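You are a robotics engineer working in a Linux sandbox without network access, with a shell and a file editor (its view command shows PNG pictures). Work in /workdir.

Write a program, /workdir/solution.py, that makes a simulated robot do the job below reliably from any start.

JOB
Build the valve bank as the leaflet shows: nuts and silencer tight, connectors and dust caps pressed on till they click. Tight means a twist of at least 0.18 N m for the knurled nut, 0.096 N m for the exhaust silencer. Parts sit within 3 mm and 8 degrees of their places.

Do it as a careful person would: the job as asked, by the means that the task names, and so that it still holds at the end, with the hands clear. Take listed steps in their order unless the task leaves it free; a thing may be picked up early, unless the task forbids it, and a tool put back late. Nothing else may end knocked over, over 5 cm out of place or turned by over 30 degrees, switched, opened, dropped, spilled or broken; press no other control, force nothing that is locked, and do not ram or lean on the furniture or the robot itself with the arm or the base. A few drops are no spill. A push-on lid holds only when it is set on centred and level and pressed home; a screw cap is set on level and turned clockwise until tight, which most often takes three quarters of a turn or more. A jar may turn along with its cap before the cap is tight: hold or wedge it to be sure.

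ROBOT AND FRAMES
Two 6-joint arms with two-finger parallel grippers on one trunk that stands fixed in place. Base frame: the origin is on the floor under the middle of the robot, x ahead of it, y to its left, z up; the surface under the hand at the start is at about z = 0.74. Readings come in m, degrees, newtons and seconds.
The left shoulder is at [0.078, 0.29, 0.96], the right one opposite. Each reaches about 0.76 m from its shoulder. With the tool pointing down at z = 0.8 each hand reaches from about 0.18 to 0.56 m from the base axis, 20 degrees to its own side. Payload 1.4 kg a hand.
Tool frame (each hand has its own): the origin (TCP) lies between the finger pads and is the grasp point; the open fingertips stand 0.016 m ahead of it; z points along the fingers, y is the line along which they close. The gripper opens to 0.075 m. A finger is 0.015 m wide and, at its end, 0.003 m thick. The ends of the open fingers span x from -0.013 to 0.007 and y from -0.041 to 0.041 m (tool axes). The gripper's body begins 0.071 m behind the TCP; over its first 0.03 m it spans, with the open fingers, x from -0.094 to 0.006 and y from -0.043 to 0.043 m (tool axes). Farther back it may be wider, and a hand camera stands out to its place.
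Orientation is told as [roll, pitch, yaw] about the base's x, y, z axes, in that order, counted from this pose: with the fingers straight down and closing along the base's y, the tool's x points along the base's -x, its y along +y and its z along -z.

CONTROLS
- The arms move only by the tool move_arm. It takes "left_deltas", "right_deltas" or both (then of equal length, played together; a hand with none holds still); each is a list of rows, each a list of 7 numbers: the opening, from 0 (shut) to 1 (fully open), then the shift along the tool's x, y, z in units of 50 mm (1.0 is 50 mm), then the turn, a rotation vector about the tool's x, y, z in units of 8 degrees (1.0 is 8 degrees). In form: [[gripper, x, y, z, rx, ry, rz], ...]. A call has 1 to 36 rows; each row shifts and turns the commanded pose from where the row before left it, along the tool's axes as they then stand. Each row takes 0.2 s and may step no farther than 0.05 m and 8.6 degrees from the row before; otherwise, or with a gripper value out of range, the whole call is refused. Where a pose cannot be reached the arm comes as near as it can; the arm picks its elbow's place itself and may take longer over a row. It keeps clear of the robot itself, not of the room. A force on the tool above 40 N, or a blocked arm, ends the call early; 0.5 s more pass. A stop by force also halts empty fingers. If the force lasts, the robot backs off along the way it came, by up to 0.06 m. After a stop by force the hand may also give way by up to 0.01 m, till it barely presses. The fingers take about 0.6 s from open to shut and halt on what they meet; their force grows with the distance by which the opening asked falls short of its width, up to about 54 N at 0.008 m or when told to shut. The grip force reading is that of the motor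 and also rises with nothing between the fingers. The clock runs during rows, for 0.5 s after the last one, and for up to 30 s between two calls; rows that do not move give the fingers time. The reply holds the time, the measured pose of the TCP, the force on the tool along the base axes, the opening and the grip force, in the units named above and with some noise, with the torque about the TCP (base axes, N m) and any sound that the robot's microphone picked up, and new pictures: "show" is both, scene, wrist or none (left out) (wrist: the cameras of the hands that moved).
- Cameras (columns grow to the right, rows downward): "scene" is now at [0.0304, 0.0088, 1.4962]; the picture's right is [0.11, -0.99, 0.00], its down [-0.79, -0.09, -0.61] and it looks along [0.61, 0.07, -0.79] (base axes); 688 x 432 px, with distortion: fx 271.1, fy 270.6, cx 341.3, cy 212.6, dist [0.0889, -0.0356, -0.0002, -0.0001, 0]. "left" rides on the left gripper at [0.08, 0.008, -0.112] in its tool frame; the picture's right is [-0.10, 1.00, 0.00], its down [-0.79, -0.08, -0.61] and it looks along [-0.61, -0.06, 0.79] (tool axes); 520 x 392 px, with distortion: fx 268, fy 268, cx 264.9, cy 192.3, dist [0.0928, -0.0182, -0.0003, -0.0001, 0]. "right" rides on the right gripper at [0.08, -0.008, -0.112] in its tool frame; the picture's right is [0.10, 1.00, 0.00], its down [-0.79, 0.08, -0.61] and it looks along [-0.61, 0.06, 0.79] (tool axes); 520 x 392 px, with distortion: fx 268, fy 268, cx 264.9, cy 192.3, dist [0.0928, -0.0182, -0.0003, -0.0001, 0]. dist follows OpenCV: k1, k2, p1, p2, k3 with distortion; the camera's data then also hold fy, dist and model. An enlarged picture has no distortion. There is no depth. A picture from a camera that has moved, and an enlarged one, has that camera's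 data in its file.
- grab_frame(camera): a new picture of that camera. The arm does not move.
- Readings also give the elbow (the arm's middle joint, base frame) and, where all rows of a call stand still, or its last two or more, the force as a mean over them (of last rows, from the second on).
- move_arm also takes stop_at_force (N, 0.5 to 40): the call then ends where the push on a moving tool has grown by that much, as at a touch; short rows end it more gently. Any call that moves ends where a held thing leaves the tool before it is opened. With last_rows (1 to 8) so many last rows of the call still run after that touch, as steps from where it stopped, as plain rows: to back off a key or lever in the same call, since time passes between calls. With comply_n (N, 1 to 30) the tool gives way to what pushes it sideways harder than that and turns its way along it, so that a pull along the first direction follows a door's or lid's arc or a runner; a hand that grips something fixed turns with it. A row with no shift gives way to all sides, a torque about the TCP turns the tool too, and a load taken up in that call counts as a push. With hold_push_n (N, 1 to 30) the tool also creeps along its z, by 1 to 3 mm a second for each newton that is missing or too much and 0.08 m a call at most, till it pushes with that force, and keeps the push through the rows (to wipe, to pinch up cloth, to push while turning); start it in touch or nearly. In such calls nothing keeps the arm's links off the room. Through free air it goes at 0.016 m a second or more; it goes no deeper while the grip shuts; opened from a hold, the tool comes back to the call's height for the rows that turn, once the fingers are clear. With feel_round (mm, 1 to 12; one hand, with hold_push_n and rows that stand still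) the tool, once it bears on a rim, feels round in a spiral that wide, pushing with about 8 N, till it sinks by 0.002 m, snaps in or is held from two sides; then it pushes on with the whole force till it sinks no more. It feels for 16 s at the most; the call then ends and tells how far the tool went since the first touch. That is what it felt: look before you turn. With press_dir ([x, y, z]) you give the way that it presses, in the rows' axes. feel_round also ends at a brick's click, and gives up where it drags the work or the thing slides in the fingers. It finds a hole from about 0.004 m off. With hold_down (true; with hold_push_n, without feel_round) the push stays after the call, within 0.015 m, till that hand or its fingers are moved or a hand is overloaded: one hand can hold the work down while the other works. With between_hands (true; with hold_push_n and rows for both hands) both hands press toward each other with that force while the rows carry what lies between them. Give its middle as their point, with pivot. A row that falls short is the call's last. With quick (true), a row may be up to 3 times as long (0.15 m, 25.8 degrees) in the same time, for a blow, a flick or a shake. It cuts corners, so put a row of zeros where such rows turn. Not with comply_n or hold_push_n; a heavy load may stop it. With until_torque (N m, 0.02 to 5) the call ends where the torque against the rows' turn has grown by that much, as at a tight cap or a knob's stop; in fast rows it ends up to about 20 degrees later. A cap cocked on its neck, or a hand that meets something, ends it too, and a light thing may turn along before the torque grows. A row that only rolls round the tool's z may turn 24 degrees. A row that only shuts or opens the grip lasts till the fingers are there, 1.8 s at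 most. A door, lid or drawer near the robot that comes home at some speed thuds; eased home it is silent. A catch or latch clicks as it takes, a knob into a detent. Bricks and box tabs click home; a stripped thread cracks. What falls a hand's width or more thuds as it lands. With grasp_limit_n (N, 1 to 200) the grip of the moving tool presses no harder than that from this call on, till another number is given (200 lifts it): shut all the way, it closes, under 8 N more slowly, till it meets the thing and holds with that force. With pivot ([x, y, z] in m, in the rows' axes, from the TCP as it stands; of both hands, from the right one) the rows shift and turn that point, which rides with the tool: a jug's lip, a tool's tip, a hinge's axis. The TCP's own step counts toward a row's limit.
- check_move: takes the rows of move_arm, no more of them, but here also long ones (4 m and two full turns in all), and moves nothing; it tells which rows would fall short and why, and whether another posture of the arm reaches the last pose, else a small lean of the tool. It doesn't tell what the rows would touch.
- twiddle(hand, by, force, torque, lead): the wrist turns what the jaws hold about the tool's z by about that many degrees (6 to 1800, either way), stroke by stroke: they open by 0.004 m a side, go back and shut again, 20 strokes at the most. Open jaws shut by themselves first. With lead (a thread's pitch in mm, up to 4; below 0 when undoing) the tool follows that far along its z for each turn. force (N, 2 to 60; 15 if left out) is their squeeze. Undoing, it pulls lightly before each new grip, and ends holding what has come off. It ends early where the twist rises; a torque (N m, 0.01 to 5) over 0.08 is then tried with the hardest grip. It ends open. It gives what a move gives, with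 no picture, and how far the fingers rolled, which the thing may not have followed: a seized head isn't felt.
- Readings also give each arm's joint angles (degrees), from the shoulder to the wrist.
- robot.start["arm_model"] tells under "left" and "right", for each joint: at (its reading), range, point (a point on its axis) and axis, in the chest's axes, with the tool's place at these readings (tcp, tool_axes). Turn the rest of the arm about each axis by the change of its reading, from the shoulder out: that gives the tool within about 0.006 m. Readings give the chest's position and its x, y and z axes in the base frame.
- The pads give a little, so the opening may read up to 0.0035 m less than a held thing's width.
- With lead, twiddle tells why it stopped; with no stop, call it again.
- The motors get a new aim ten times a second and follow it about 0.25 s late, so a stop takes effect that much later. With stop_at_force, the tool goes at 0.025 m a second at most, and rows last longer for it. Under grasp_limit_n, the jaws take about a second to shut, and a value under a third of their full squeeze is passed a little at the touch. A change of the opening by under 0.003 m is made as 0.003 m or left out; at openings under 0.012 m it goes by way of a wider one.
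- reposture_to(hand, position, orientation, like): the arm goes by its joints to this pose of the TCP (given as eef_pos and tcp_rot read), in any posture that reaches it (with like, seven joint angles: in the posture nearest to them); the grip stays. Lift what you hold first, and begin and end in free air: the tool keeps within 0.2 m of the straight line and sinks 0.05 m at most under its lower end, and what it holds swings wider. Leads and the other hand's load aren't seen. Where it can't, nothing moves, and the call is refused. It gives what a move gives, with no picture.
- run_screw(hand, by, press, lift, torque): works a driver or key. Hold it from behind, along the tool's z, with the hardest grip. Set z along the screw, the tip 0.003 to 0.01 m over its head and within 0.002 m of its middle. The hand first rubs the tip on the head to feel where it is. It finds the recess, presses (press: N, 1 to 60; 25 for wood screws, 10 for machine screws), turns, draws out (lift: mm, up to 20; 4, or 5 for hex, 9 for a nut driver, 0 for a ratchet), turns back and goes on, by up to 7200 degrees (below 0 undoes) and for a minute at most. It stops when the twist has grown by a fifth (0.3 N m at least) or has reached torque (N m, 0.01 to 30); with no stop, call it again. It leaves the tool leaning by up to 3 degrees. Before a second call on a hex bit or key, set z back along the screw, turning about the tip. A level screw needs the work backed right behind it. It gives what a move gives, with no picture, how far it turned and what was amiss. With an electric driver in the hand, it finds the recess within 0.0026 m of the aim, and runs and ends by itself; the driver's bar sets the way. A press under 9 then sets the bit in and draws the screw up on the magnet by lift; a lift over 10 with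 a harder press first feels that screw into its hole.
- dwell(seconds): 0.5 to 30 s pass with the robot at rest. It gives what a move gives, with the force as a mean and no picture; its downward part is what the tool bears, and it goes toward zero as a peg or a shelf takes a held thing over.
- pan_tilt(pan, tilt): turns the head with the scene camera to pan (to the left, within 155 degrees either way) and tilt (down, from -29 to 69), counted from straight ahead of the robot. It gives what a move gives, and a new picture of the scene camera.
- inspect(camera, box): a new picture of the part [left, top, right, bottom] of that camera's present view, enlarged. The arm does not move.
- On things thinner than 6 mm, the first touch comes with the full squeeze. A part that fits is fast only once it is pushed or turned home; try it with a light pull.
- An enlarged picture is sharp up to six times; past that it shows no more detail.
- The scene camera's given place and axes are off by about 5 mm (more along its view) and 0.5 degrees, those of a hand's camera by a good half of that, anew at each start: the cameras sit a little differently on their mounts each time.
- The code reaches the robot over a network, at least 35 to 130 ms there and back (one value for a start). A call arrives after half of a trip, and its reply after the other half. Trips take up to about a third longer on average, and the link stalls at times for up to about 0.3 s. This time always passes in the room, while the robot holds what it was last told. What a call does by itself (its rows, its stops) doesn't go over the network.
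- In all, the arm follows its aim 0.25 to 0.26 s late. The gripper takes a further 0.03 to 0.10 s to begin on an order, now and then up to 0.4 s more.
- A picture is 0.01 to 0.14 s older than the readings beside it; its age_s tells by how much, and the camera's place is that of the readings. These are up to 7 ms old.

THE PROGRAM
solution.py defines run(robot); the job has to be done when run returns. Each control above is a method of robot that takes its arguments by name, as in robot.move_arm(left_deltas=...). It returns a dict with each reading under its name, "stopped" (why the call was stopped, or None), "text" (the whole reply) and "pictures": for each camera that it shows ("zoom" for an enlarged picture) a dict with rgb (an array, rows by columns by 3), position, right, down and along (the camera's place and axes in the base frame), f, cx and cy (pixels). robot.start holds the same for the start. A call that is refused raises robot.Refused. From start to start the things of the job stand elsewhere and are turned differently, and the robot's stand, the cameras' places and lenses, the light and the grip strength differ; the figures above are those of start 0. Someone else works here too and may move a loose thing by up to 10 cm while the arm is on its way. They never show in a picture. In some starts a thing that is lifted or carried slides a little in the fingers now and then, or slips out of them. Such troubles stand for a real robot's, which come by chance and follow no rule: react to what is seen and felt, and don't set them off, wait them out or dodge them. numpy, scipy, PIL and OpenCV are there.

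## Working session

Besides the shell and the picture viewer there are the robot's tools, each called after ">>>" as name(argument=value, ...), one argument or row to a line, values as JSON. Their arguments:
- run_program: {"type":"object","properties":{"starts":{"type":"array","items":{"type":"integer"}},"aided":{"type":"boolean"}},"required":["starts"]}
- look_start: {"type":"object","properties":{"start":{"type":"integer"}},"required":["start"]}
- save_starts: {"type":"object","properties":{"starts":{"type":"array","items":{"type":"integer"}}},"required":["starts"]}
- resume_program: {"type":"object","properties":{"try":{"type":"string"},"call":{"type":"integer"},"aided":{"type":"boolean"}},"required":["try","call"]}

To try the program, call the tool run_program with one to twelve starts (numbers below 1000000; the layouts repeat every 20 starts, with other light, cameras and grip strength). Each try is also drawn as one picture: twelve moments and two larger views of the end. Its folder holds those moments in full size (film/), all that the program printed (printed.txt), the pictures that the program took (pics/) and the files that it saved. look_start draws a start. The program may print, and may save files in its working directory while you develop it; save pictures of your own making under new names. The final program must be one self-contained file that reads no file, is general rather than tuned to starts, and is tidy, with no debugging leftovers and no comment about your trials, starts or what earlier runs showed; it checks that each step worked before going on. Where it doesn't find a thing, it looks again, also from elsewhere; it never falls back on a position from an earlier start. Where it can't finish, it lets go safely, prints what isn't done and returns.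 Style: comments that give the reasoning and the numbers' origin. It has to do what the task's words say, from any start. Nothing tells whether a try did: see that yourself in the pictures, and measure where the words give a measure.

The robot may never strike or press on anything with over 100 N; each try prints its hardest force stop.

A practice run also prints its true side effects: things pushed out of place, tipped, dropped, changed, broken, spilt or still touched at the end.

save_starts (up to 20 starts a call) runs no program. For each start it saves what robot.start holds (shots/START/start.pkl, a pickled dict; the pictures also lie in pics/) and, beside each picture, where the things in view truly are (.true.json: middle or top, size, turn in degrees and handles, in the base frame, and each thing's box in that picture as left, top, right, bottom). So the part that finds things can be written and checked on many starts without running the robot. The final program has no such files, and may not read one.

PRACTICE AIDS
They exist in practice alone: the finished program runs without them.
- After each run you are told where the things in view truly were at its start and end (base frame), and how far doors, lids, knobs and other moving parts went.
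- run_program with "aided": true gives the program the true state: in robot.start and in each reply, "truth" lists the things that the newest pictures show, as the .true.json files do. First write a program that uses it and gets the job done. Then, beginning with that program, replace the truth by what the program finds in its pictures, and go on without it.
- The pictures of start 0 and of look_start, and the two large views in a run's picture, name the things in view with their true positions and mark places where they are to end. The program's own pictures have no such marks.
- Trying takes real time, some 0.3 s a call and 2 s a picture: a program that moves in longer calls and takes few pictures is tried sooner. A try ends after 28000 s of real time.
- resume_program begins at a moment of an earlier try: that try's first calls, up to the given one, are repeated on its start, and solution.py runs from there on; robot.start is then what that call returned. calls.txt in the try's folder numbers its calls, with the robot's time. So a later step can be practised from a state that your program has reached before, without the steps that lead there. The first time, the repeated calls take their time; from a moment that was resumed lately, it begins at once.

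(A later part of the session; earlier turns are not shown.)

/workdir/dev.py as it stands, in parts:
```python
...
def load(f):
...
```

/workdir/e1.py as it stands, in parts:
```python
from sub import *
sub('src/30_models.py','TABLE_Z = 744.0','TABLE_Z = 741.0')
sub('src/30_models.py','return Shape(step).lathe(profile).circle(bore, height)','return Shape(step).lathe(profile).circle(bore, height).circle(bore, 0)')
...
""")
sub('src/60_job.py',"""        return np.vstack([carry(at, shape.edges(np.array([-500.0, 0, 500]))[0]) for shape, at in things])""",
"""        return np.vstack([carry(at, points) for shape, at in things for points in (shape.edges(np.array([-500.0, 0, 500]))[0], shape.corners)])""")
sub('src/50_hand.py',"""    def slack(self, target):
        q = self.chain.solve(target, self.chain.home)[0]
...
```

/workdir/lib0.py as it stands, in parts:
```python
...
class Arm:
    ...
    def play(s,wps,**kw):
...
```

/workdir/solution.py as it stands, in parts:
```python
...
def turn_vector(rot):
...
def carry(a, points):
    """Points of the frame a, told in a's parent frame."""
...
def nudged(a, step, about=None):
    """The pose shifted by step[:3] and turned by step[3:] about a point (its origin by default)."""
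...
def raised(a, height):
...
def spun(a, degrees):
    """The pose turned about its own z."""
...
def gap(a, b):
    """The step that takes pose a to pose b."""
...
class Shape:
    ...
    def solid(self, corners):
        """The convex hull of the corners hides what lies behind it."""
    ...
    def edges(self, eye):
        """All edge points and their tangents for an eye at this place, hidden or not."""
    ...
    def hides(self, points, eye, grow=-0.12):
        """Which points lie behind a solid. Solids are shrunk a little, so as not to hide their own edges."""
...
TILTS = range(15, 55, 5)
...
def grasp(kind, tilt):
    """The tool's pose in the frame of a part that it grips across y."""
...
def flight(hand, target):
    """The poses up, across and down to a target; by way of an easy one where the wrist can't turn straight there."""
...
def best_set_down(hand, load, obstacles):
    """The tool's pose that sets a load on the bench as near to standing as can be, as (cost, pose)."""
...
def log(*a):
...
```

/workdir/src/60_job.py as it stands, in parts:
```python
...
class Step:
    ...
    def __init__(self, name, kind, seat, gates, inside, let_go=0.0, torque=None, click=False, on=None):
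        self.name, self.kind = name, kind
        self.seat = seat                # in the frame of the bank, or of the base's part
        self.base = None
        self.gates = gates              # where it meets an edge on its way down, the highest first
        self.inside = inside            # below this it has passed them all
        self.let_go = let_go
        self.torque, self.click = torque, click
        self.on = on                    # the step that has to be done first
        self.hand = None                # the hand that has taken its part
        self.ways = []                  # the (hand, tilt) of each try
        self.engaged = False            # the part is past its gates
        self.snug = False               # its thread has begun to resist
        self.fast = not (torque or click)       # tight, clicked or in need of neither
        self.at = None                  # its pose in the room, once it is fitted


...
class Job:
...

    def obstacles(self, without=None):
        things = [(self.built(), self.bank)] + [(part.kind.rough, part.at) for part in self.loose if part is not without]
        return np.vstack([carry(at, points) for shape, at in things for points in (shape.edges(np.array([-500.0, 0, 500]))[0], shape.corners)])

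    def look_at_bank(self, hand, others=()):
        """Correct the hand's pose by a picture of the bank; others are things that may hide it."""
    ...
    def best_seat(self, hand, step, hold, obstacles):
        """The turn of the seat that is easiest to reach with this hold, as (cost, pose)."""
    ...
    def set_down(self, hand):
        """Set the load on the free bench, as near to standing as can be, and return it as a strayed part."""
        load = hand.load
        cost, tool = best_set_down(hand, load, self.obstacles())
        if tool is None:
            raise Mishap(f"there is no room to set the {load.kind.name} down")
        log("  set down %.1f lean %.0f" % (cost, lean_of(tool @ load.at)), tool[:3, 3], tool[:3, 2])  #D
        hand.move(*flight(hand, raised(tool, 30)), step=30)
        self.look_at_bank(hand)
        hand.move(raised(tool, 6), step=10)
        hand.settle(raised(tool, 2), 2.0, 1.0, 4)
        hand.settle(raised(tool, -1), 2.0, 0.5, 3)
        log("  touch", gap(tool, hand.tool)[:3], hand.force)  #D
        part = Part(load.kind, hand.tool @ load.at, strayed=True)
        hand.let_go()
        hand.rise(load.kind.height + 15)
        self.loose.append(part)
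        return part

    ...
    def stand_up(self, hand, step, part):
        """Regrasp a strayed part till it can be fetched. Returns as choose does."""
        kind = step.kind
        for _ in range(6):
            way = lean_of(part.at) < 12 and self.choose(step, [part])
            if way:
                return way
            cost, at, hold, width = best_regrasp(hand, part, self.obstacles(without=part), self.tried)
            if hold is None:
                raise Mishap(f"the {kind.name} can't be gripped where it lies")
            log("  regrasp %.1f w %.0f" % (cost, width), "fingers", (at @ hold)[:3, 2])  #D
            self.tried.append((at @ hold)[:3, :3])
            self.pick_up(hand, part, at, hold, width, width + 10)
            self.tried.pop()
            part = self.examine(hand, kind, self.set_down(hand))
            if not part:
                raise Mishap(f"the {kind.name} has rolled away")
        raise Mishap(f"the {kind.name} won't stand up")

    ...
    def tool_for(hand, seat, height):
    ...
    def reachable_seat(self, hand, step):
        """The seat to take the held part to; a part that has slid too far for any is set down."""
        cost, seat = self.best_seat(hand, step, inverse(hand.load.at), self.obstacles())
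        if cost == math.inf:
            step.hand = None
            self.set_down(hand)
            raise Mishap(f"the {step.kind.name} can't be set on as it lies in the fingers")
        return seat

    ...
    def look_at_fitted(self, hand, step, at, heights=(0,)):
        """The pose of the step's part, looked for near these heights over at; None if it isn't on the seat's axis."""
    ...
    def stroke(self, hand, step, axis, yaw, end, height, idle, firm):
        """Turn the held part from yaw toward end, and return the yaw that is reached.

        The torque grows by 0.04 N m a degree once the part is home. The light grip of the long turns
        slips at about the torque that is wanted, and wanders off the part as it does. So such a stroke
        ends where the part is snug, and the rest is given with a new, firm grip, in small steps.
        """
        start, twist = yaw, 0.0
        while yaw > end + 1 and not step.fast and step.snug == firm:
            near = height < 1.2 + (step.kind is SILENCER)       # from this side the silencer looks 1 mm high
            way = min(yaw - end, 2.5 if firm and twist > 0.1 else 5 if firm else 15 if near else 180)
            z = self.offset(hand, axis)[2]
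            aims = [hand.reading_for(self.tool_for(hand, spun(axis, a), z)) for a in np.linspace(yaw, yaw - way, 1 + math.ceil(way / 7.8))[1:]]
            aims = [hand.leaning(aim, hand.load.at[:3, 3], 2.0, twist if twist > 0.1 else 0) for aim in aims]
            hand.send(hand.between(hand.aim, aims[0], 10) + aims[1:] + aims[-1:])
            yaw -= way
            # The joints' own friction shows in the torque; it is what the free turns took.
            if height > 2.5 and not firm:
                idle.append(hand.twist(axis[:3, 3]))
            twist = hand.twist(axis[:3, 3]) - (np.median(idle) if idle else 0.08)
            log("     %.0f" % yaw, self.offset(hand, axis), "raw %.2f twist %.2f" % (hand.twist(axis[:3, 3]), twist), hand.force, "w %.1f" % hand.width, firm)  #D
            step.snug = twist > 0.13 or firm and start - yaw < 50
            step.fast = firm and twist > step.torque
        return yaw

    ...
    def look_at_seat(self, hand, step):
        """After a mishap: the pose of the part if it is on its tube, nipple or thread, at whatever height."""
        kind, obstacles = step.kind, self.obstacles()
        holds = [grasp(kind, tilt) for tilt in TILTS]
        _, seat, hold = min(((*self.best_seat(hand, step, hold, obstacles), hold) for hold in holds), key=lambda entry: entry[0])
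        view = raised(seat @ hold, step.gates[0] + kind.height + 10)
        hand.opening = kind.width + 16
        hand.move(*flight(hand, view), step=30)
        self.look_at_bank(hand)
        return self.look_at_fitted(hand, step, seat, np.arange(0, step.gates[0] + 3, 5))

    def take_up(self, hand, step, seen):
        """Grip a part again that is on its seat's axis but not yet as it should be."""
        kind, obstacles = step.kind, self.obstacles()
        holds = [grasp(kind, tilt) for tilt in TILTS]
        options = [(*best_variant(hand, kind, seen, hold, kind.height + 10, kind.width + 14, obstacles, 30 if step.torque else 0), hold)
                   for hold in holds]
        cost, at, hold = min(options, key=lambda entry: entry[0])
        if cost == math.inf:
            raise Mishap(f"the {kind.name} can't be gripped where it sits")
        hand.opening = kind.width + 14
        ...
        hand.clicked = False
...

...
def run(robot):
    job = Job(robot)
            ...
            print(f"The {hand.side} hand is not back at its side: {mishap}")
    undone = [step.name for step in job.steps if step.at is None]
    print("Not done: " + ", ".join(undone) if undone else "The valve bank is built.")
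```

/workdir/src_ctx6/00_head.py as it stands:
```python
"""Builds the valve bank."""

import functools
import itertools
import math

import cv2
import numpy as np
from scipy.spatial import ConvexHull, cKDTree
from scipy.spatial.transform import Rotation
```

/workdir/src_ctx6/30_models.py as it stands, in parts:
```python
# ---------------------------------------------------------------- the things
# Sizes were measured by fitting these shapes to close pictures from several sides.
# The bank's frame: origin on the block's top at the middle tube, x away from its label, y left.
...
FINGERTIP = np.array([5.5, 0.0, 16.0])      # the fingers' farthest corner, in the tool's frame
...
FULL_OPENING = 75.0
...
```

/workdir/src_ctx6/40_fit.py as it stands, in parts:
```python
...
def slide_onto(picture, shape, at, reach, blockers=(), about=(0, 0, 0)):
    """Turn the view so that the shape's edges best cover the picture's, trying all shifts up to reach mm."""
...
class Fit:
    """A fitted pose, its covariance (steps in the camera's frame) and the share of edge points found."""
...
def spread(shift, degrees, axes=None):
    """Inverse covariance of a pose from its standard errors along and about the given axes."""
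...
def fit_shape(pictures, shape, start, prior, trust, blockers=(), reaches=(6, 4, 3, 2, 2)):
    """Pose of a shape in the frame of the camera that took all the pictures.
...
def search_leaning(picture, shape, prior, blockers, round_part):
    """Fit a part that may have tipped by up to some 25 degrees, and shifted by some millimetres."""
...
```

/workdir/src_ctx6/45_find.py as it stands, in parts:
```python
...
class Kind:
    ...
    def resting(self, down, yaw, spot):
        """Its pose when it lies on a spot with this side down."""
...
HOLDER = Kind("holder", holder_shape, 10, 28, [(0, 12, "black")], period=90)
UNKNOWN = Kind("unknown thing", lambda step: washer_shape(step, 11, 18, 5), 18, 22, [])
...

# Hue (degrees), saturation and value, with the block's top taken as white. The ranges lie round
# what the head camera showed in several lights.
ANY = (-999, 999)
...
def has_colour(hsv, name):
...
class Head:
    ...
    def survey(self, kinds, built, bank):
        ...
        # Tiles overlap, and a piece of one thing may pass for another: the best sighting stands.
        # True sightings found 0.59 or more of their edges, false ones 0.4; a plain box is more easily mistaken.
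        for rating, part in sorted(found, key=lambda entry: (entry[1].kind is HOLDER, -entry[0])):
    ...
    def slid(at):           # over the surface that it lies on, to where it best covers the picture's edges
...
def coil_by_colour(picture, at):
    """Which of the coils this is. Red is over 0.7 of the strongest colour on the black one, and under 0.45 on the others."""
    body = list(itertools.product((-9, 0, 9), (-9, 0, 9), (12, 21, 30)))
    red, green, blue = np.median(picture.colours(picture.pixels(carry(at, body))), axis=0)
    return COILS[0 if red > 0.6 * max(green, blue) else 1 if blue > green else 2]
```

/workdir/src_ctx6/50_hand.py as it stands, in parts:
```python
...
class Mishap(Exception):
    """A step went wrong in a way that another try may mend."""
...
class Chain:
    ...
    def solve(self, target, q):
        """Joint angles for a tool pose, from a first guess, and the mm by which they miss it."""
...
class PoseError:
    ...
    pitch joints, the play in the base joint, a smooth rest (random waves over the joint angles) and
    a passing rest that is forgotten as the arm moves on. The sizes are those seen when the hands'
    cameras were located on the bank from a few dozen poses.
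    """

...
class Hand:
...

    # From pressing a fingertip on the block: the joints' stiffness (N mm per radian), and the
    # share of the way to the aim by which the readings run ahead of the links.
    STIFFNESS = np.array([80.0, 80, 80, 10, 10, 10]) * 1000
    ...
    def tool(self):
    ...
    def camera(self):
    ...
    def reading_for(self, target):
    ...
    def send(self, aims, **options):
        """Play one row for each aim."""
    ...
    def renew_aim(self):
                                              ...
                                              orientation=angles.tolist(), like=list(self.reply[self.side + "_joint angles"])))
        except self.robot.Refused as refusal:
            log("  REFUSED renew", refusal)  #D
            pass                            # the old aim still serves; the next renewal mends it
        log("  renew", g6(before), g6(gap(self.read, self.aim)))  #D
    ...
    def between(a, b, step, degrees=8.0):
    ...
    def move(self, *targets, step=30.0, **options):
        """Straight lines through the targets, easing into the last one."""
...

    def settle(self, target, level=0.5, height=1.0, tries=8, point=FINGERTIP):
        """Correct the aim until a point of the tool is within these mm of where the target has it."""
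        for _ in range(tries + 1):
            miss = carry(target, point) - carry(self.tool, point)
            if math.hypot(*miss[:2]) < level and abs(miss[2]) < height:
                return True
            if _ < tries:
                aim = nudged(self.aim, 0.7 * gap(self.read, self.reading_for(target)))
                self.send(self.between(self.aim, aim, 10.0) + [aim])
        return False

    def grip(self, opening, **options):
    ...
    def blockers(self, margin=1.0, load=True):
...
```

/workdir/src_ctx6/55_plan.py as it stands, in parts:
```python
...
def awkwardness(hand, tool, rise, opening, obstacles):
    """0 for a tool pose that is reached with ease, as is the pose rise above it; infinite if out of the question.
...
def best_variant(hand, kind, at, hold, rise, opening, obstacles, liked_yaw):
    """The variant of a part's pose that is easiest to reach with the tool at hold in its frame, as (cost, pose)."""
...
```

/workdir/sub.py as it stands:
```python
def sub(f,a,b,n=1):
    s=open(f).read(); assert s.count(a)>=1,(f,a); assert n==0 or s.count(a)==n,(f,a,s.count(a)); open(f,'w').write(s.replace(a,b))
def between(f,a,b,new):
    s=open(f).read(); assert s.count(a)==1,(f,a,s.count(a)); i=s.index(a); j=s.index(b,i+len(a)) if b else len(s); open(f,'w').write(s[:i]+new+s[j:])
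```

View /workdir/tmp/a.png

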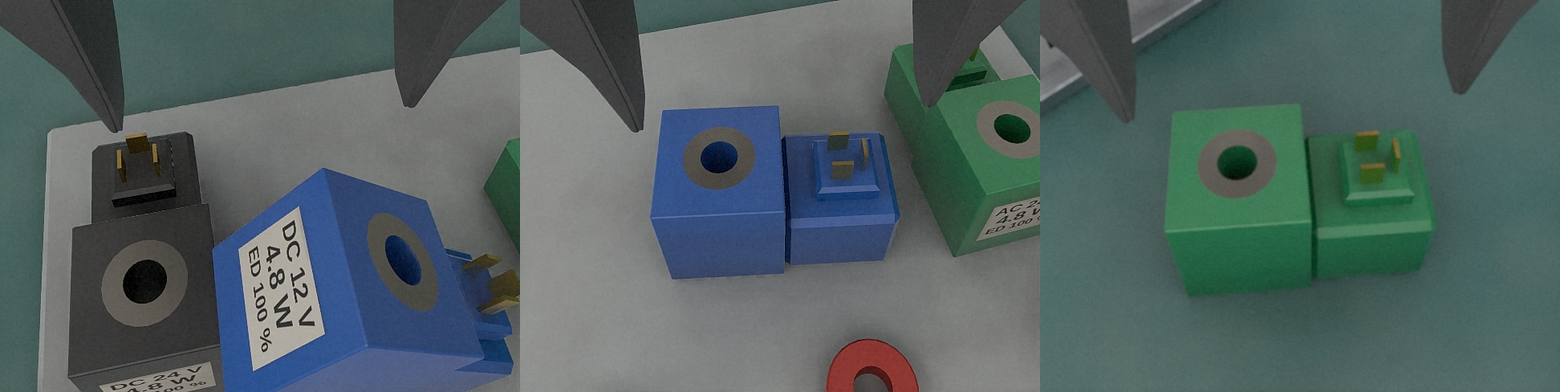

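```bash
cd /workdir; python3 - <<'E'
from sub import *
sub('src/00_head.py','"""Builds the valve bank."""','''"""Builds the valve bank in the leaflet's order: silencer, dust caps, spacers, coils, seal rings, nuts, connectors.

The arms' readings are off by millimetres and degrees, while the parts have only tenths of a
millimetre of play. So everything is placed by sight, by fitting the edges of known shapes to the
pictures. The head camera finds the bank and the parts. A hand's camera then measures each part
before it is gripped, again in the fingers, and the hand itself against the bank.

Each step is checked by the part's height and lean on its seat, and by its click or its torque.
If it fails, it is taken up again from wherever the part has got to; one that has been dropped or
moved is searched for and stood up.
"""''')
sub('src/30_models.py','# Sizes were measured by fitting these shapes to close pictures from several sides.','# The sizes are those at which these shapes fit close pictures of the things from several sides.')
f='src/45_find.py'
sub(f,"""# Hue (degrees), saturation and value, with the block's top taken as white. The ranges lie round
# what the head camera showed in several lights.""","""# Hue (degrees), saturation and value of each material. The block's top is taken as white, which
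# removes the light's strength and cast; the ranges leave room for shading and grain.""")
sub(f,"# True sightings found 0.59 or more of their edges, false ones 0.4; a plain box is more easily mistaken.","# A true one finds over 0.55 of its edges, a chance match about 0.4; a plain box is more easily mistaken.")
sub(f,"Red is over 0.7 of the strongest colour on the black one, and under 0.45 on the others.","Red is over 0.75 of the strongest colour on the black one, and under 0.55 on the others.")
sub(f,"red > 0.6 * max","red > 0.65 * max")
f='src/50_hand.py'
sub(f,"""a passing rest that is forgotten as the arm moves on. The sizes are those seen when the hands'
    cameras were located on the bank from a few dozen poses.
""","""a passing rest that is forgotten as the arm moves on. Their sizes add up to the some millimetres
    and 2 to 6 degrees by which the arm's readings are said to be off.
""")
sub(f,"""    # From pressing a fingertip on the block: the joints' stiffness (N mm per radian), and the
    # share of the way to the aim by which the readings run ahead of the links.""","""    # The joints' stiffness (N mm per radian), which is torque over lag where a fingertip presses on
    # the block, and the share of the way to the aim by which the readings then run ahead of the links.""")
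sub(f,"""        except self.robot.Refused as refusal:
            log("  REFUSED renew", refusal)  #D
""","""        except self.robot.Refused:
            log("  REFUSED renew")  #D
""")
sub(f,"""    def settle(self, target, level=0.5, height=1.0, tries=8, point=FINGERTIP):
        \"\"\"Correct the aim until a point of the tool is within these mm of where the target has it.\"\"\"
        for _ in range(tries + 1):
            miss = carry(target, point) - carry(self.tool, point)
            if math.hypot(*miss[:2]) < level and abs(miss[2]) < height:
                return True
            if _ < tries:
                aim = nudged(self.aim, 0.7 * gap(self.read, self.reading_for(target)))
                self.send(self.between(self.aim, aim, 10.0) + [aim])
        return False
""","""    def settle(self, target, level, height, tries=8):
        \"\"\"Correct the aim until the fingertips are within these mm of where the target has them.\"\"\"
        for _ in range(tries):
            miss = carry(target, FINGERTIP) - carry(self.tool, FINGERTIP)
            if math.hypot(*miss[:2]) < level and abs(miss[2]) < height:
                break
            aim = nudged(self.aim, 0.7 * gap(self.read, self.reading_for(target)))
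            self.send(self.between(self.aim, aim, 10.0) + [aim])
""")
f='src/60_job.py'
sub(f,"""        cost, tool = best_set_down(hand, load, self.obstacles())
        if tool is None:""","""        cost, tool = best_set_down(hand, load, self.obstacles())
        if cost == math.inf:""")
sub(f,"""            if hold is None:
                raise Mishap(f"the {kind.name} can't be gripped where it lies")""","""            if cost == math.inf:
                raise Mishap(f"the {kind.name} can't be gripped where it lies")""")
between(f,"""        holds = [grasp(kind, tilt) for tilt in TILTS]
        _, seat, hold = min(""","    def take_up(","""        holds = [grasp(kind, tilt) for tilt in TILTS]
        views = sorted(((*self.best_seat(hand, step, hold, obstacles), hold) for hold in holds), key=lambda entry: entry[0])
        hand.opening = kind.width + 16
        for _, seat, hold in views[:3 if step.engaged else 1]:      # one that was on is not given up at a glance
            hand.move(*flight(hand, raised(seat @ hold, step.gates[0] + kind.height + 10)), step=30)
            self.look_at_bank(hand)
            seen = self.look_at_fitted(hand, step, seat, np.arange(0, step.gates[0] + 3, 5))
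            if seen is not None:
                return seen
        return None

""")
sub(f,"""        self.snug = False               # its thread has begun to resist
""","""        self.snug = False               # its thread has begun to resist
        self.twist = 0.0                # the torque that it took last
""")
sub(f,"""            step.fast = firm and twist > step.torque
""","""            step.fast, step.twist = firm and twist > step.torque, twist
""")
sub(f,"""    undone = [step.name for step in job.steps if step.at is None]
""","""    print("Tightened (N m): " + ", ".join(f"{step.name} {step.twist:.2f}" for step in job.steps if step.torque and step.fast))
    undone = [step.name for step in job.steps if step.at is None]
""")
E
python3 build.py && python3 - <<'E'
import ast,re,collections
s=open('/workdir/solution.py').read();t=ast.parse(s)
names=collections.Counter()
for n in ast.walk(t):
    if isinstance(n,ast.Name) and isinstance(n.ctx,ast.Load): names[n.id]+=1
    if isinstance(n,ast.Attribute) and isinstance(n.ctx,ast.Load): names[n.attr]+=1
for n in ast.walk(t):
    if isinstance(n,(ast.FunctionDef,ast.ClassDef)) and not names[n.name] and not n.name.startswith('__'): print('unused def',n.name)
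    if isinstance(n,ast.Attribute) and isinstance(n.ctx,ast.Store) and not names[n.attr]: print('unused attr',n.attr)
for n in t.body:
    if isinstance(n,ast.Assign):
        for x in ast.walk(n.targets[0]):
            if isinstance(x,ast.Name) and not names[x.id]: print('unused const',x.id)
for fn in ast.walk(t):
    if isinstance(fn,ast.FunctionDef):
        st={n.id for n in ast.walk(fn) if isinstance(n,ast.Name) and isinstance(n.ctx,ast.Store)}|{a.arg for a in fn.args.args}
        ld={n.id for n in ast.walk(fn) if isinstance(n,ast.Name) and isinstance(n.ctx,ast.Load)}
        for x in st-ld-{'_','self'}: print('unused local',fn.name,x)
import builtins
alls={n.id for n in ast.walk(t) if isinstance(n,ast.Name) and isinstance(n.ctx,ast.Store)}|{n.name for n in ast.walk(t) if isinstance(n,(ast.FunctionDef,ast.ClassDef))}|{a.arg for n in ast.walk(t) if isinstance(n,ast.arguments) for a in n.args+n.kwonlyargs+[x for x in (n.vararg,n.kwarg) if x]}
print('undefined',{n.id for n in ast.walk(t) if isinstance(n,ast.Name)}-alls-set(dir(builtins)))
print(len(s.splitlines()),'lines; longest',max(map(len,s.splitlines())),'over130:',sum(len(l)>130 for l in s.splitlines()))
E
grep -n "\.settle(" src/*.py exp1[123].py | cut -c1-120
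```

```text
unused def run
undefined {'itertools', 'ConvexHull', 'cKDTree', 'cv2', 'np', 'functools', 'Rotation', 'math', 'mishap'}
1951 lines; longest 149 over130: 14
src/60_job.py:216:        hand.settle(at @ hold, level, height)
src/60_job.py:254:        hand.settle(raised(tool, 2), 2.0, 1.0, 4)
src/60_job.py:255:        hand.settle(raised(tool, -1), 2.0, 0.5, 3)
exp11.py:5:    hand.move(at@hold,step=10);hand.settle(at@hold,1,1);hand.grip(0,grasp_limit_n=200);hand.load=Part(kind,in
```

```bash
cd /workdir; python3 - <<'E'
from sub import *
f='src/60_job.py'
sub(f,"""        for _, seat, hold in views[:3 if step.engaged else 1]:      # one that was on is not given up at a glance
            hand.move(""","""        for cost, seat, hold in views[:3 if step.engaged else 1]:       # one that was on is not given up at a glance
            if cost == math.inf:
                break
            hand.move(""")
E
grep -n '.\{126,\}' src/*.py | grep -v '#D$'
```

```text
src/30_models.py:101:            s.solid([(x, side * (opening / 2 + y), z) for z, front, back, thick in part for x in (front, back) for y in (0, thick)])
src/40_fit.py:64:        weight = np.where((here >= before) & (here > after) & (here > floor), 1 - (floor / np.maximum(here, floor)) ** 0.7, 0)
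src/45_find.py:60:                 black=[(x, 6.5 * math.cos(a), 17 + 6.5 * math.sin(a)) for x in (19, 22, 25) for a in np.arange(0, 6.2, 0.4)])
src/45_find.py:164:            if rating > (0.72 if part.kind is HOLDER else 0.5) and not known.hides(carry(part.at, [part.kind.middle]), eye, 1.0)[0]:
src/45_find.py:213:            score *= cv2.filter2D(cv2.warpPerspective(np.float32(has_colour(hsv, colour)), warp, size), -1, ring / ring.sum())
src/45_find.py:226:        fits = [fit_shape([picture], kind.rough, slide_onto(picture, kind.rough, at, 12), at, trust, reaches=(6, 5, 4, 3, 2, 2))
src/45_find.py:242:    """The fit of a part that lies, any way up, within 20 mm and its own height of a spot. back leads from the room to the camera."""
src/45_find.py:256:        guesses = [slid(back @ kind.resting(down, yaw, spot)) for yaw in range(0, 360 if abs(down[2]) < 0.5 else kind.period or 1, 9)]
src/45_find.py:268:    """Which of the coils this is. Red is over 0.75 of the strongest colour on the black one, and under 0.55 on the others."""
src/50_hand.py:203:        return [float(v) for v in (min(self.opening / FULL_OPENING, 1), *step[:3, 3] / 50, *np.degrees(turn_vector(step[:3, :3])) / 8)]
src/50_hand.py:227:                                              orientation=angles.tolist(), like=list(self.reply[self.side + "_joint angles"])))
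src/50_hand.py:314:        self.mount = fit_shape(pictures, outline, start, self.nominal_mount, spread(2.5, 0.25), reaches=(8, 6, 4, 3, 2, 2)).at
src/55_plan.py:25:    near = obstacles[(np.linalg.norm(obstacles - tool[:3, 3], axis=1) < 190) & (obstacles[:, 2] > carry(tool, FINGERTIP)[2] + 2)]
src/55_plan.py:50:    return awkwardness(hand, tool, 10, opening, obstacles) < 5 and hand.chain.solve(hand.reading_for(tool), hand.chain.home)[0][2] > math.radians(40)
src/55_plan.py:82:    for way, share in sorted(itertools.product(range(-48, 100, 8), (0, 0.15, 0.3)), key=lambda pair: abs(pair[0]) + 400 * pair[1]):
src/55_plan.py:135:            best = min(best, (cost + awkwardness(hand, tool, 30, load.width + 11, obstacles), tool), key=lambda entry: entry[0])
src/55_plan.py:148:            for side, tilt in itertools.product((90, -90), (46, 30, 15, 0, -20, -30, -40)) if abs(at[2, axis]) < 0.45 else ():
src/55_plan.py:156:                cost = awkwardness(hand, tool, 30, width + 10, obstacles) + 15 * sum(np.trace(rot.T @ old) > 2.9 for old in tried)
src/60_job.py:92:        return np.vstack([carry(at, points) for shape, at in things for points in (shape.edges(np.array([-500.0, 0, 500]))[0], shape.corners)])
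src/60_job.py:104:        views = [((430, 130 * side, 930), -25 * side, 10), ((470, 0, 900), -35 * side, 30), ((470, 60 * side, 890), 15 * side, 15)]
src/60_job.py:236:            fit = max(fit, search_leaning(picture, kind.shape, guess, hand.blockers(load=False), not kind.period), key=Fit.merit)
src/60_job.py:291:                self.loose = [part for part in others if part.kind is not UNKNOWN or np.linalg.norm(part.at[:3, 3] - middle) > 2 * kind.width]
src/60_job.py:301:        suspects.sort(key=lambda part: (part.kind is UNKNOWN, min([np.linalg.norm((part.at - old.at)[:3, 3]) for old in sources] + [999])))
src/60_job.py:428:        if reach and max(map(Fit.merit, fits)) < 0.7:       # it may hang cocked on an edge; so free a fit has to be a good one
src/60_job.py:429:            leaning = [search_leaning(picture, kind.shape, back @ raised(at, gate), blockers, not kind.period) for gate in step.gates]
src/60_job.py:487:            hand.move(*[spun(raised(axis, height), a) @ hold for a in np.linspace(end, yaw, 2 + int(abs(yaw - end) / 8))[1:]])
src/60_job.py:529:            aims = [hand.reading_for(self.tool_for(hand, spun(axis, a), z)) for a in np.linspace(yaw, yaw - way, 1 + math.ceil(way / 7.8))[1:]]
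src/60_job.py:564:        options = [(*best_variant(hand, kind, seen, hold, kind.height + 10, kind.width + 14, obstacles, 30 if step.torque else 0), hold)
src/60_job.py:651:    print("Tightened (N m): " + ", ".join(f"{step.name} {step.twist:.2f}" for step in job.steps if step.torque and step.fast))
```

```bash
cd /workdir; python3 - <<'E'
from sub import *
sub('src/30_models.py',"""            s.solid([(x, side * (opening / 2 + y), z) for z, front, back, thick in part for x in (front, back) for y in (0, thick)])""",
"""            s.solid([(x, side * (opening / 2 + y), z)
                     for z, front, back, thick in part for x in (front, back) for y in (0, thick)])""")
sub('src/40_fit.py',"""        weight = np.where((here >= before) & (here > after) & (here > floor), 1 - (floor / np.maximum(here, floor)) ** 0.7, 0)""",
"""        peak = (here >= before) & (here > after) & (here > floor)
        weight = np.where(peak, 1 - (floor / np.maximum(here, floor)) ** 0.7, 0)""")
f='src/45_find.py'
sub(f,"""black=[(x, 6.5 * math.cos(a), 17 + 6.5 * math.sin(a)) for x in (19, 22, 25) for a in np.arange(0, 6.2, 0.4)])""",
"""black=[(x, 6.5 * math.cos(a), 17 + 6.5 * math.sin(a))          # its gland
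                        for x in (19, 22, 25) for a in np.arange(0, 6.2, 0.4)])""")
sub(f,"""            if rating > (0.72 if part.kind is HOLDER else 0.5) and not known.hides(carry(part.at, [part.kind.middle]), eye, 1.0)[0]:""",
"""            least = 0.72 if part.kind is HOLDER else 0.5
            if rating > least and not known.hides(carry(part.at, [part.kind.middle]), eye, 1.0)[0]:""")
sub(f,"""            score *= cv2.filter2D(cv2.warpPerspective(np.float32(has_colour(hsv, colour)), warp, size), -1, ring / ring.sum())""",
"""            coloured = cv2.warpPerspective(np.float32(has_colour(hsv, colour)), warp, size)
            score *= cv2.filter2D(coloured, -1, ring / ring.sum())""")
sub(f,"""        fits = [fit_shape([picture], kind.rough, slide_onto(picture, kind.rough, at, 12), at, trust, reaches=(6, 5, 4, 3, 2, 2))
                for at in guesses[:6]]""","""        fits = [fit_shape([picture], kind.rough, slide_onto(picture, kind.rough, at, 12), at, trust,
                          reaches=(6, 5, 4, 3, 2, 2)) for at in guesses[:6]]""")
sub(f,'''    """The fit of a part that lies, any way up, within 20 mm and its own height of a spot. back leads from the room to the camera."""''',
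'''    """The fit of a part that lies, any way up, within 20 mm and its own height of a spot.

    back leads from the room to the camera.
    """''')
sub(f,"""        guesses = [slid(back @ kind.resting(down, yaw, spot)) for yaw in range(0, 360 if abs(down[2]) < 0.5 else kind.period or 1, 9)]""",
"""        yaws = range(0, 360 if abs(down[2]) < 0.5 else kind.period or 1, 9)
        guesses = [slid(back @ kind.resting(down, yaw, spot)) for yaw in yaws]""")
sub(f,'''    """Which of the coils this is. Red is over 0.75 of the strongest colour on the black one, and under 0.55 on the others."""''',
'''    """Which coil this is. Red is over 0.75 of the strongest colour on the black one, and under 0.55 on the others."""''')
f='src/50_hand.py'
sub(f,"""        return [float(v) for v in (min(self.opening / FULL_OPENING, 1), *step[:3, 3] / 50, *np.degrees(turn_vector(step[:3, :3])) / 8)]""",
"""        shift, turning = step[:3, 3] / 50, np.degrees(turn_vector(step[:3, :3])) / 8
        return [float(v) for v in (min(self.opening / FULL_OPENING, 1), *shift, *turning)]""")
sub(f,"""                                              orientation=angles.tolist(), like=list(self.reply[self.side + "_joint angles"])))""",
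"""                                              orientation=angles.tolist(),
                                              like=list(self.reply[self.side + "_joint angles"])))""")
sub(f,"""        self.mount = fit_shape(pictures, outline, start, self.nominal_mount, spread(2.5, 0.25), reaches=(8, 6, 4, 3, 2, 2)).at""",
"""        trust = spread(2.5, 0.25)           # how far the given place is said to be off
        self.mount = fit_shape(pictures, outline, start, self.nominal_mount, trust, reaches=(8, 6, 4, 3, 2, 2)).at""")
f='src/55_plan.py'
sub(f,"""    near = obstacles[(np.linalg.norm(obstacles - tool[:3, 3], axis=1) < 190) & (obstacles[:, 2] > carry(tool, FINGERTIP)[2] + 2)]""",
"""    near = obstacles[np.linalg.norm(obstacles - tool[:3, 3], axis=1) < 190]
    near = near[near[:, 2] > carry(tool, FINGERTIP)[2] + 2]""")
sub(f,"""    return awkwardness(hand, tool, 10, opening, obstacles) < 5 and hand.chain.solve(hand.reading_for(tool), hand.chain.home)[0][2] > math.radians(40)""",
"""    return (awkwardness(hand, tool, 10, opening, obstacles) < 5
            and hand.chain.solve(hand.reading_for(tool), hand.chain.home)[0][2] > math.radians(40))""")
sub(f,"""    for way, share in sorted(itertools.product(range(-48, 100, 8), (0, 0.15, 0.3)), key=lambda pair: abs(pair[0]) + 400 * pair[1]):""",
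"""    changes = itertools.product(range(-48, 100, 8), (0, 0.15, 0.3))
    for way, share in sorted(changes, key=lambda pair: abs(pair[0]) + 400 * pair[1]):""")
sub(f,"""            best = min(best, (cost + awkwardness(hand, tool, 30, load.width + 11, obstacles), tool), key=lambda entry: entry[0])""",
"""            cost += awkwardness(hand, tool, 30, load.width + 11, obstacles)
            best = min(best, (cost, tool), key=lambda entry: entry[0])""")
sub(f,"""            for side, tilt in itertools.product((90, -90), (46, 30, 15, 0, -20, -30, -40)) if abs(at[2, axis]) < 0.45 else ():""",
"""            if abs(at[2, axis]) >= 0.45:        # the fingers can only close about level
                continue
            for side, tilt in itertools.product((90, -90), (46, 30, 15, 0, -20, -30, -40)):""")
sub(f,"""                cost = awkwardness(hand, tool, 30, width + 10, obstacles) + 15 * sum(np.trace(rot.T @ old) > 2.9 for old in tried)""",
"""                cost = awkwardness(hand, tool, 30, width + 10, obstacles)
                cost += 15 * sum(np.trace(rot.T @ old) > 2.9 for old in tried)""")
f='src/60_job.py'
sub(f,"""        return np.vstack([carry(at, points) for shape, at in things for points in (shape.edges(np.array([-500.0, 0, 500]))[0], shape.corners)])""",
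"""        eye = np.array([-500.0, 0, 500])
        return np.vstack([carry(at, points) for shape, at in things for points in (shape.edges(eye)[0], shape.corners)])""")
sub(f,"""    def obstacles(self, without=None):
""","""    def obstacles(self, without=None):
        \"\"\"Points on the edges of everything that a hand must not meet.\"\"\"
""")
sub(f,"""        views = [((430, 130 * side, 930), -25 * side, 10), ((470, 0, 900), -35 * side, 30), ((470, 60 * side, 890), 15 * side, 15)]
""","""        # Place in the bank's frame, yaw and tilt: unlike postures, in which the joints' errors can be told apart.
        views = [((-65, 140 * side, 152), -25 * side, 10), ((-25, 10 * side, 122), -35 * side, 30),
                 ((-25, 70 * side, 112), 15 * side, 15)]
""") if 0 else None
sub(f,"""        views = [((430, 130 * side, 930), -25 * side, 10), ((470, 0, 900), -35 * side, 30), ((470, 60 * side, 890), 15 * side, 15)]
""","""        # Place, yaw and tilt: unlike postures over the bench, in which the joints' errors can be told apart.
        views = [((430, 130 * side, 930), -25 * side, 10), ((470, 0, 900), -35 * side, 30),
                 ((470, 60 * side, 890), 15 * side, 15)]
""")
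sub(f,"""            fit = max(fit, search_leaning(picture, kind.shape, guess, hand.blockers(load=False), not kind.period), key=Fit.merit)""",
"""            leaning = search_leaning(picture, kind.shape, guess, hand.blockers(load=False), not kind.period)
            fit = max(fit, leaning, key=Fit.merit)""")
sub(f,"""                self.loose = [part for part in others if part.kind is not UNKNOWN or np.linalg.norm(part.at[:3, 3] - middle) > 2 * kind.width]""",
"""                self.loose = [part for part in others
                              if part.kind is not UNKNOWN or np.linalg.norm(part.at[:3, 3] - middle) > 2 * kind.width]""")
sub(f,"""        suspects.sort(key=lambda part: (part.kind is UNKNOWN, min([np.linalg.norm((part.at - old.at)[:3, 3]) for old in sources] + [999])))""",
"""        suspects.sort(key=lambda part: (part.kind is UNKNOWN,
                                        min((np.linalg.norm((part.at - old.at)[:3, 3]) for old in sources), default=0)))""")
sub(f,"""        if reach and max(map(Fit.merit, fits)) < 0.7:       # it may hang cocked on an edge; so free a fit has to be a good one
            leaning = [search_leaning(picture, kind.shape, back @ raised(at, gate), blockers, not kind.period) for gate in step.gates]
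            fits += [fit for fit in leaning if fit.share > 0.68]""",
"""        if reach and max(map(Fit.merit, fits)) < 0.7:       # it may hang cocked on an edge
            leaning = [search_leaning(picture, kind.shape, back @ raised(at, gate), blockers, not kind.period)
                       for gate in step.gates]
            fits += [fit for fit in leaning if fit.share > 0.68]    # so free a fit has to be a good one""")
sub(f,"""            hand.move(*[spun(raised(axis, height), a) @ hold for a in np.linspace(end, yaw, 2 + int(abs(yaw - end) / 8))[1:]])""",
"""            way_back = np.linspace(end, yaw, 2 + int(abs(yaw - end) / 8))[1:]
            hand.move(*[spun(raised(axis, height), a) @ hold for a in way_back])""")
sub(f,"""            aims = [hand.reading_for(self.tool_for(hand, spun(axis, a), z)) for a in np.linspace(yaw, yaw - way, 1 + math.ceil(way / 7.8))[1:]]""",
"""            yaws = np.linspace(yaw, yaw - way, 1 + math.ceil(way / 7.8))[1:]
            aims = [hand.reading_for(self.tool_for(hand, spun(axis, a), z)) for a in yaws]""")
sub(f,"""        options = [(*best_variant(hand, kind, seen, hold, kind.height + 10, kind.width + 14, obstacles, 30 if step.torque else 0), hold)
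                   for hold in holds]""","""        options = [(*best_variant(hand, kind, seen, hold, kind.height + 10, kind.width + 14, obstacles, step.liked_yaw), hold)
                   for hold in holds]""")
sub(f,"""                                obstacles, 30 if step.torque else 0)""","""                                obstacles, step.liked_yaw)""")
sub(f,"""        self.on = on                    # the step""","""        self.liked_yaw = 30 if torque else 0    # of the hand at the seat: a screw needs room to turn clockwise
        self.on = on                    # the step""")
sub(f,"""    print("Tightened (N m): " + ", ".join(f"{step.name} {step.twist:.2f}" for step in job.steps if step.torque and step.fast))
""","""    tight = [f"{step.name} {step.twist:.2f}" for step in job.steps if step.torque and step.fast]
    print("Tightened (N m): " + ", ".join(tight))
""")
E
python3 build.py && cp solution.py tmp/final_c7a.py && python3 build.py dbg.py exp11.py; grep -c . tmp/final_c7a.py
```

```text
1674
```

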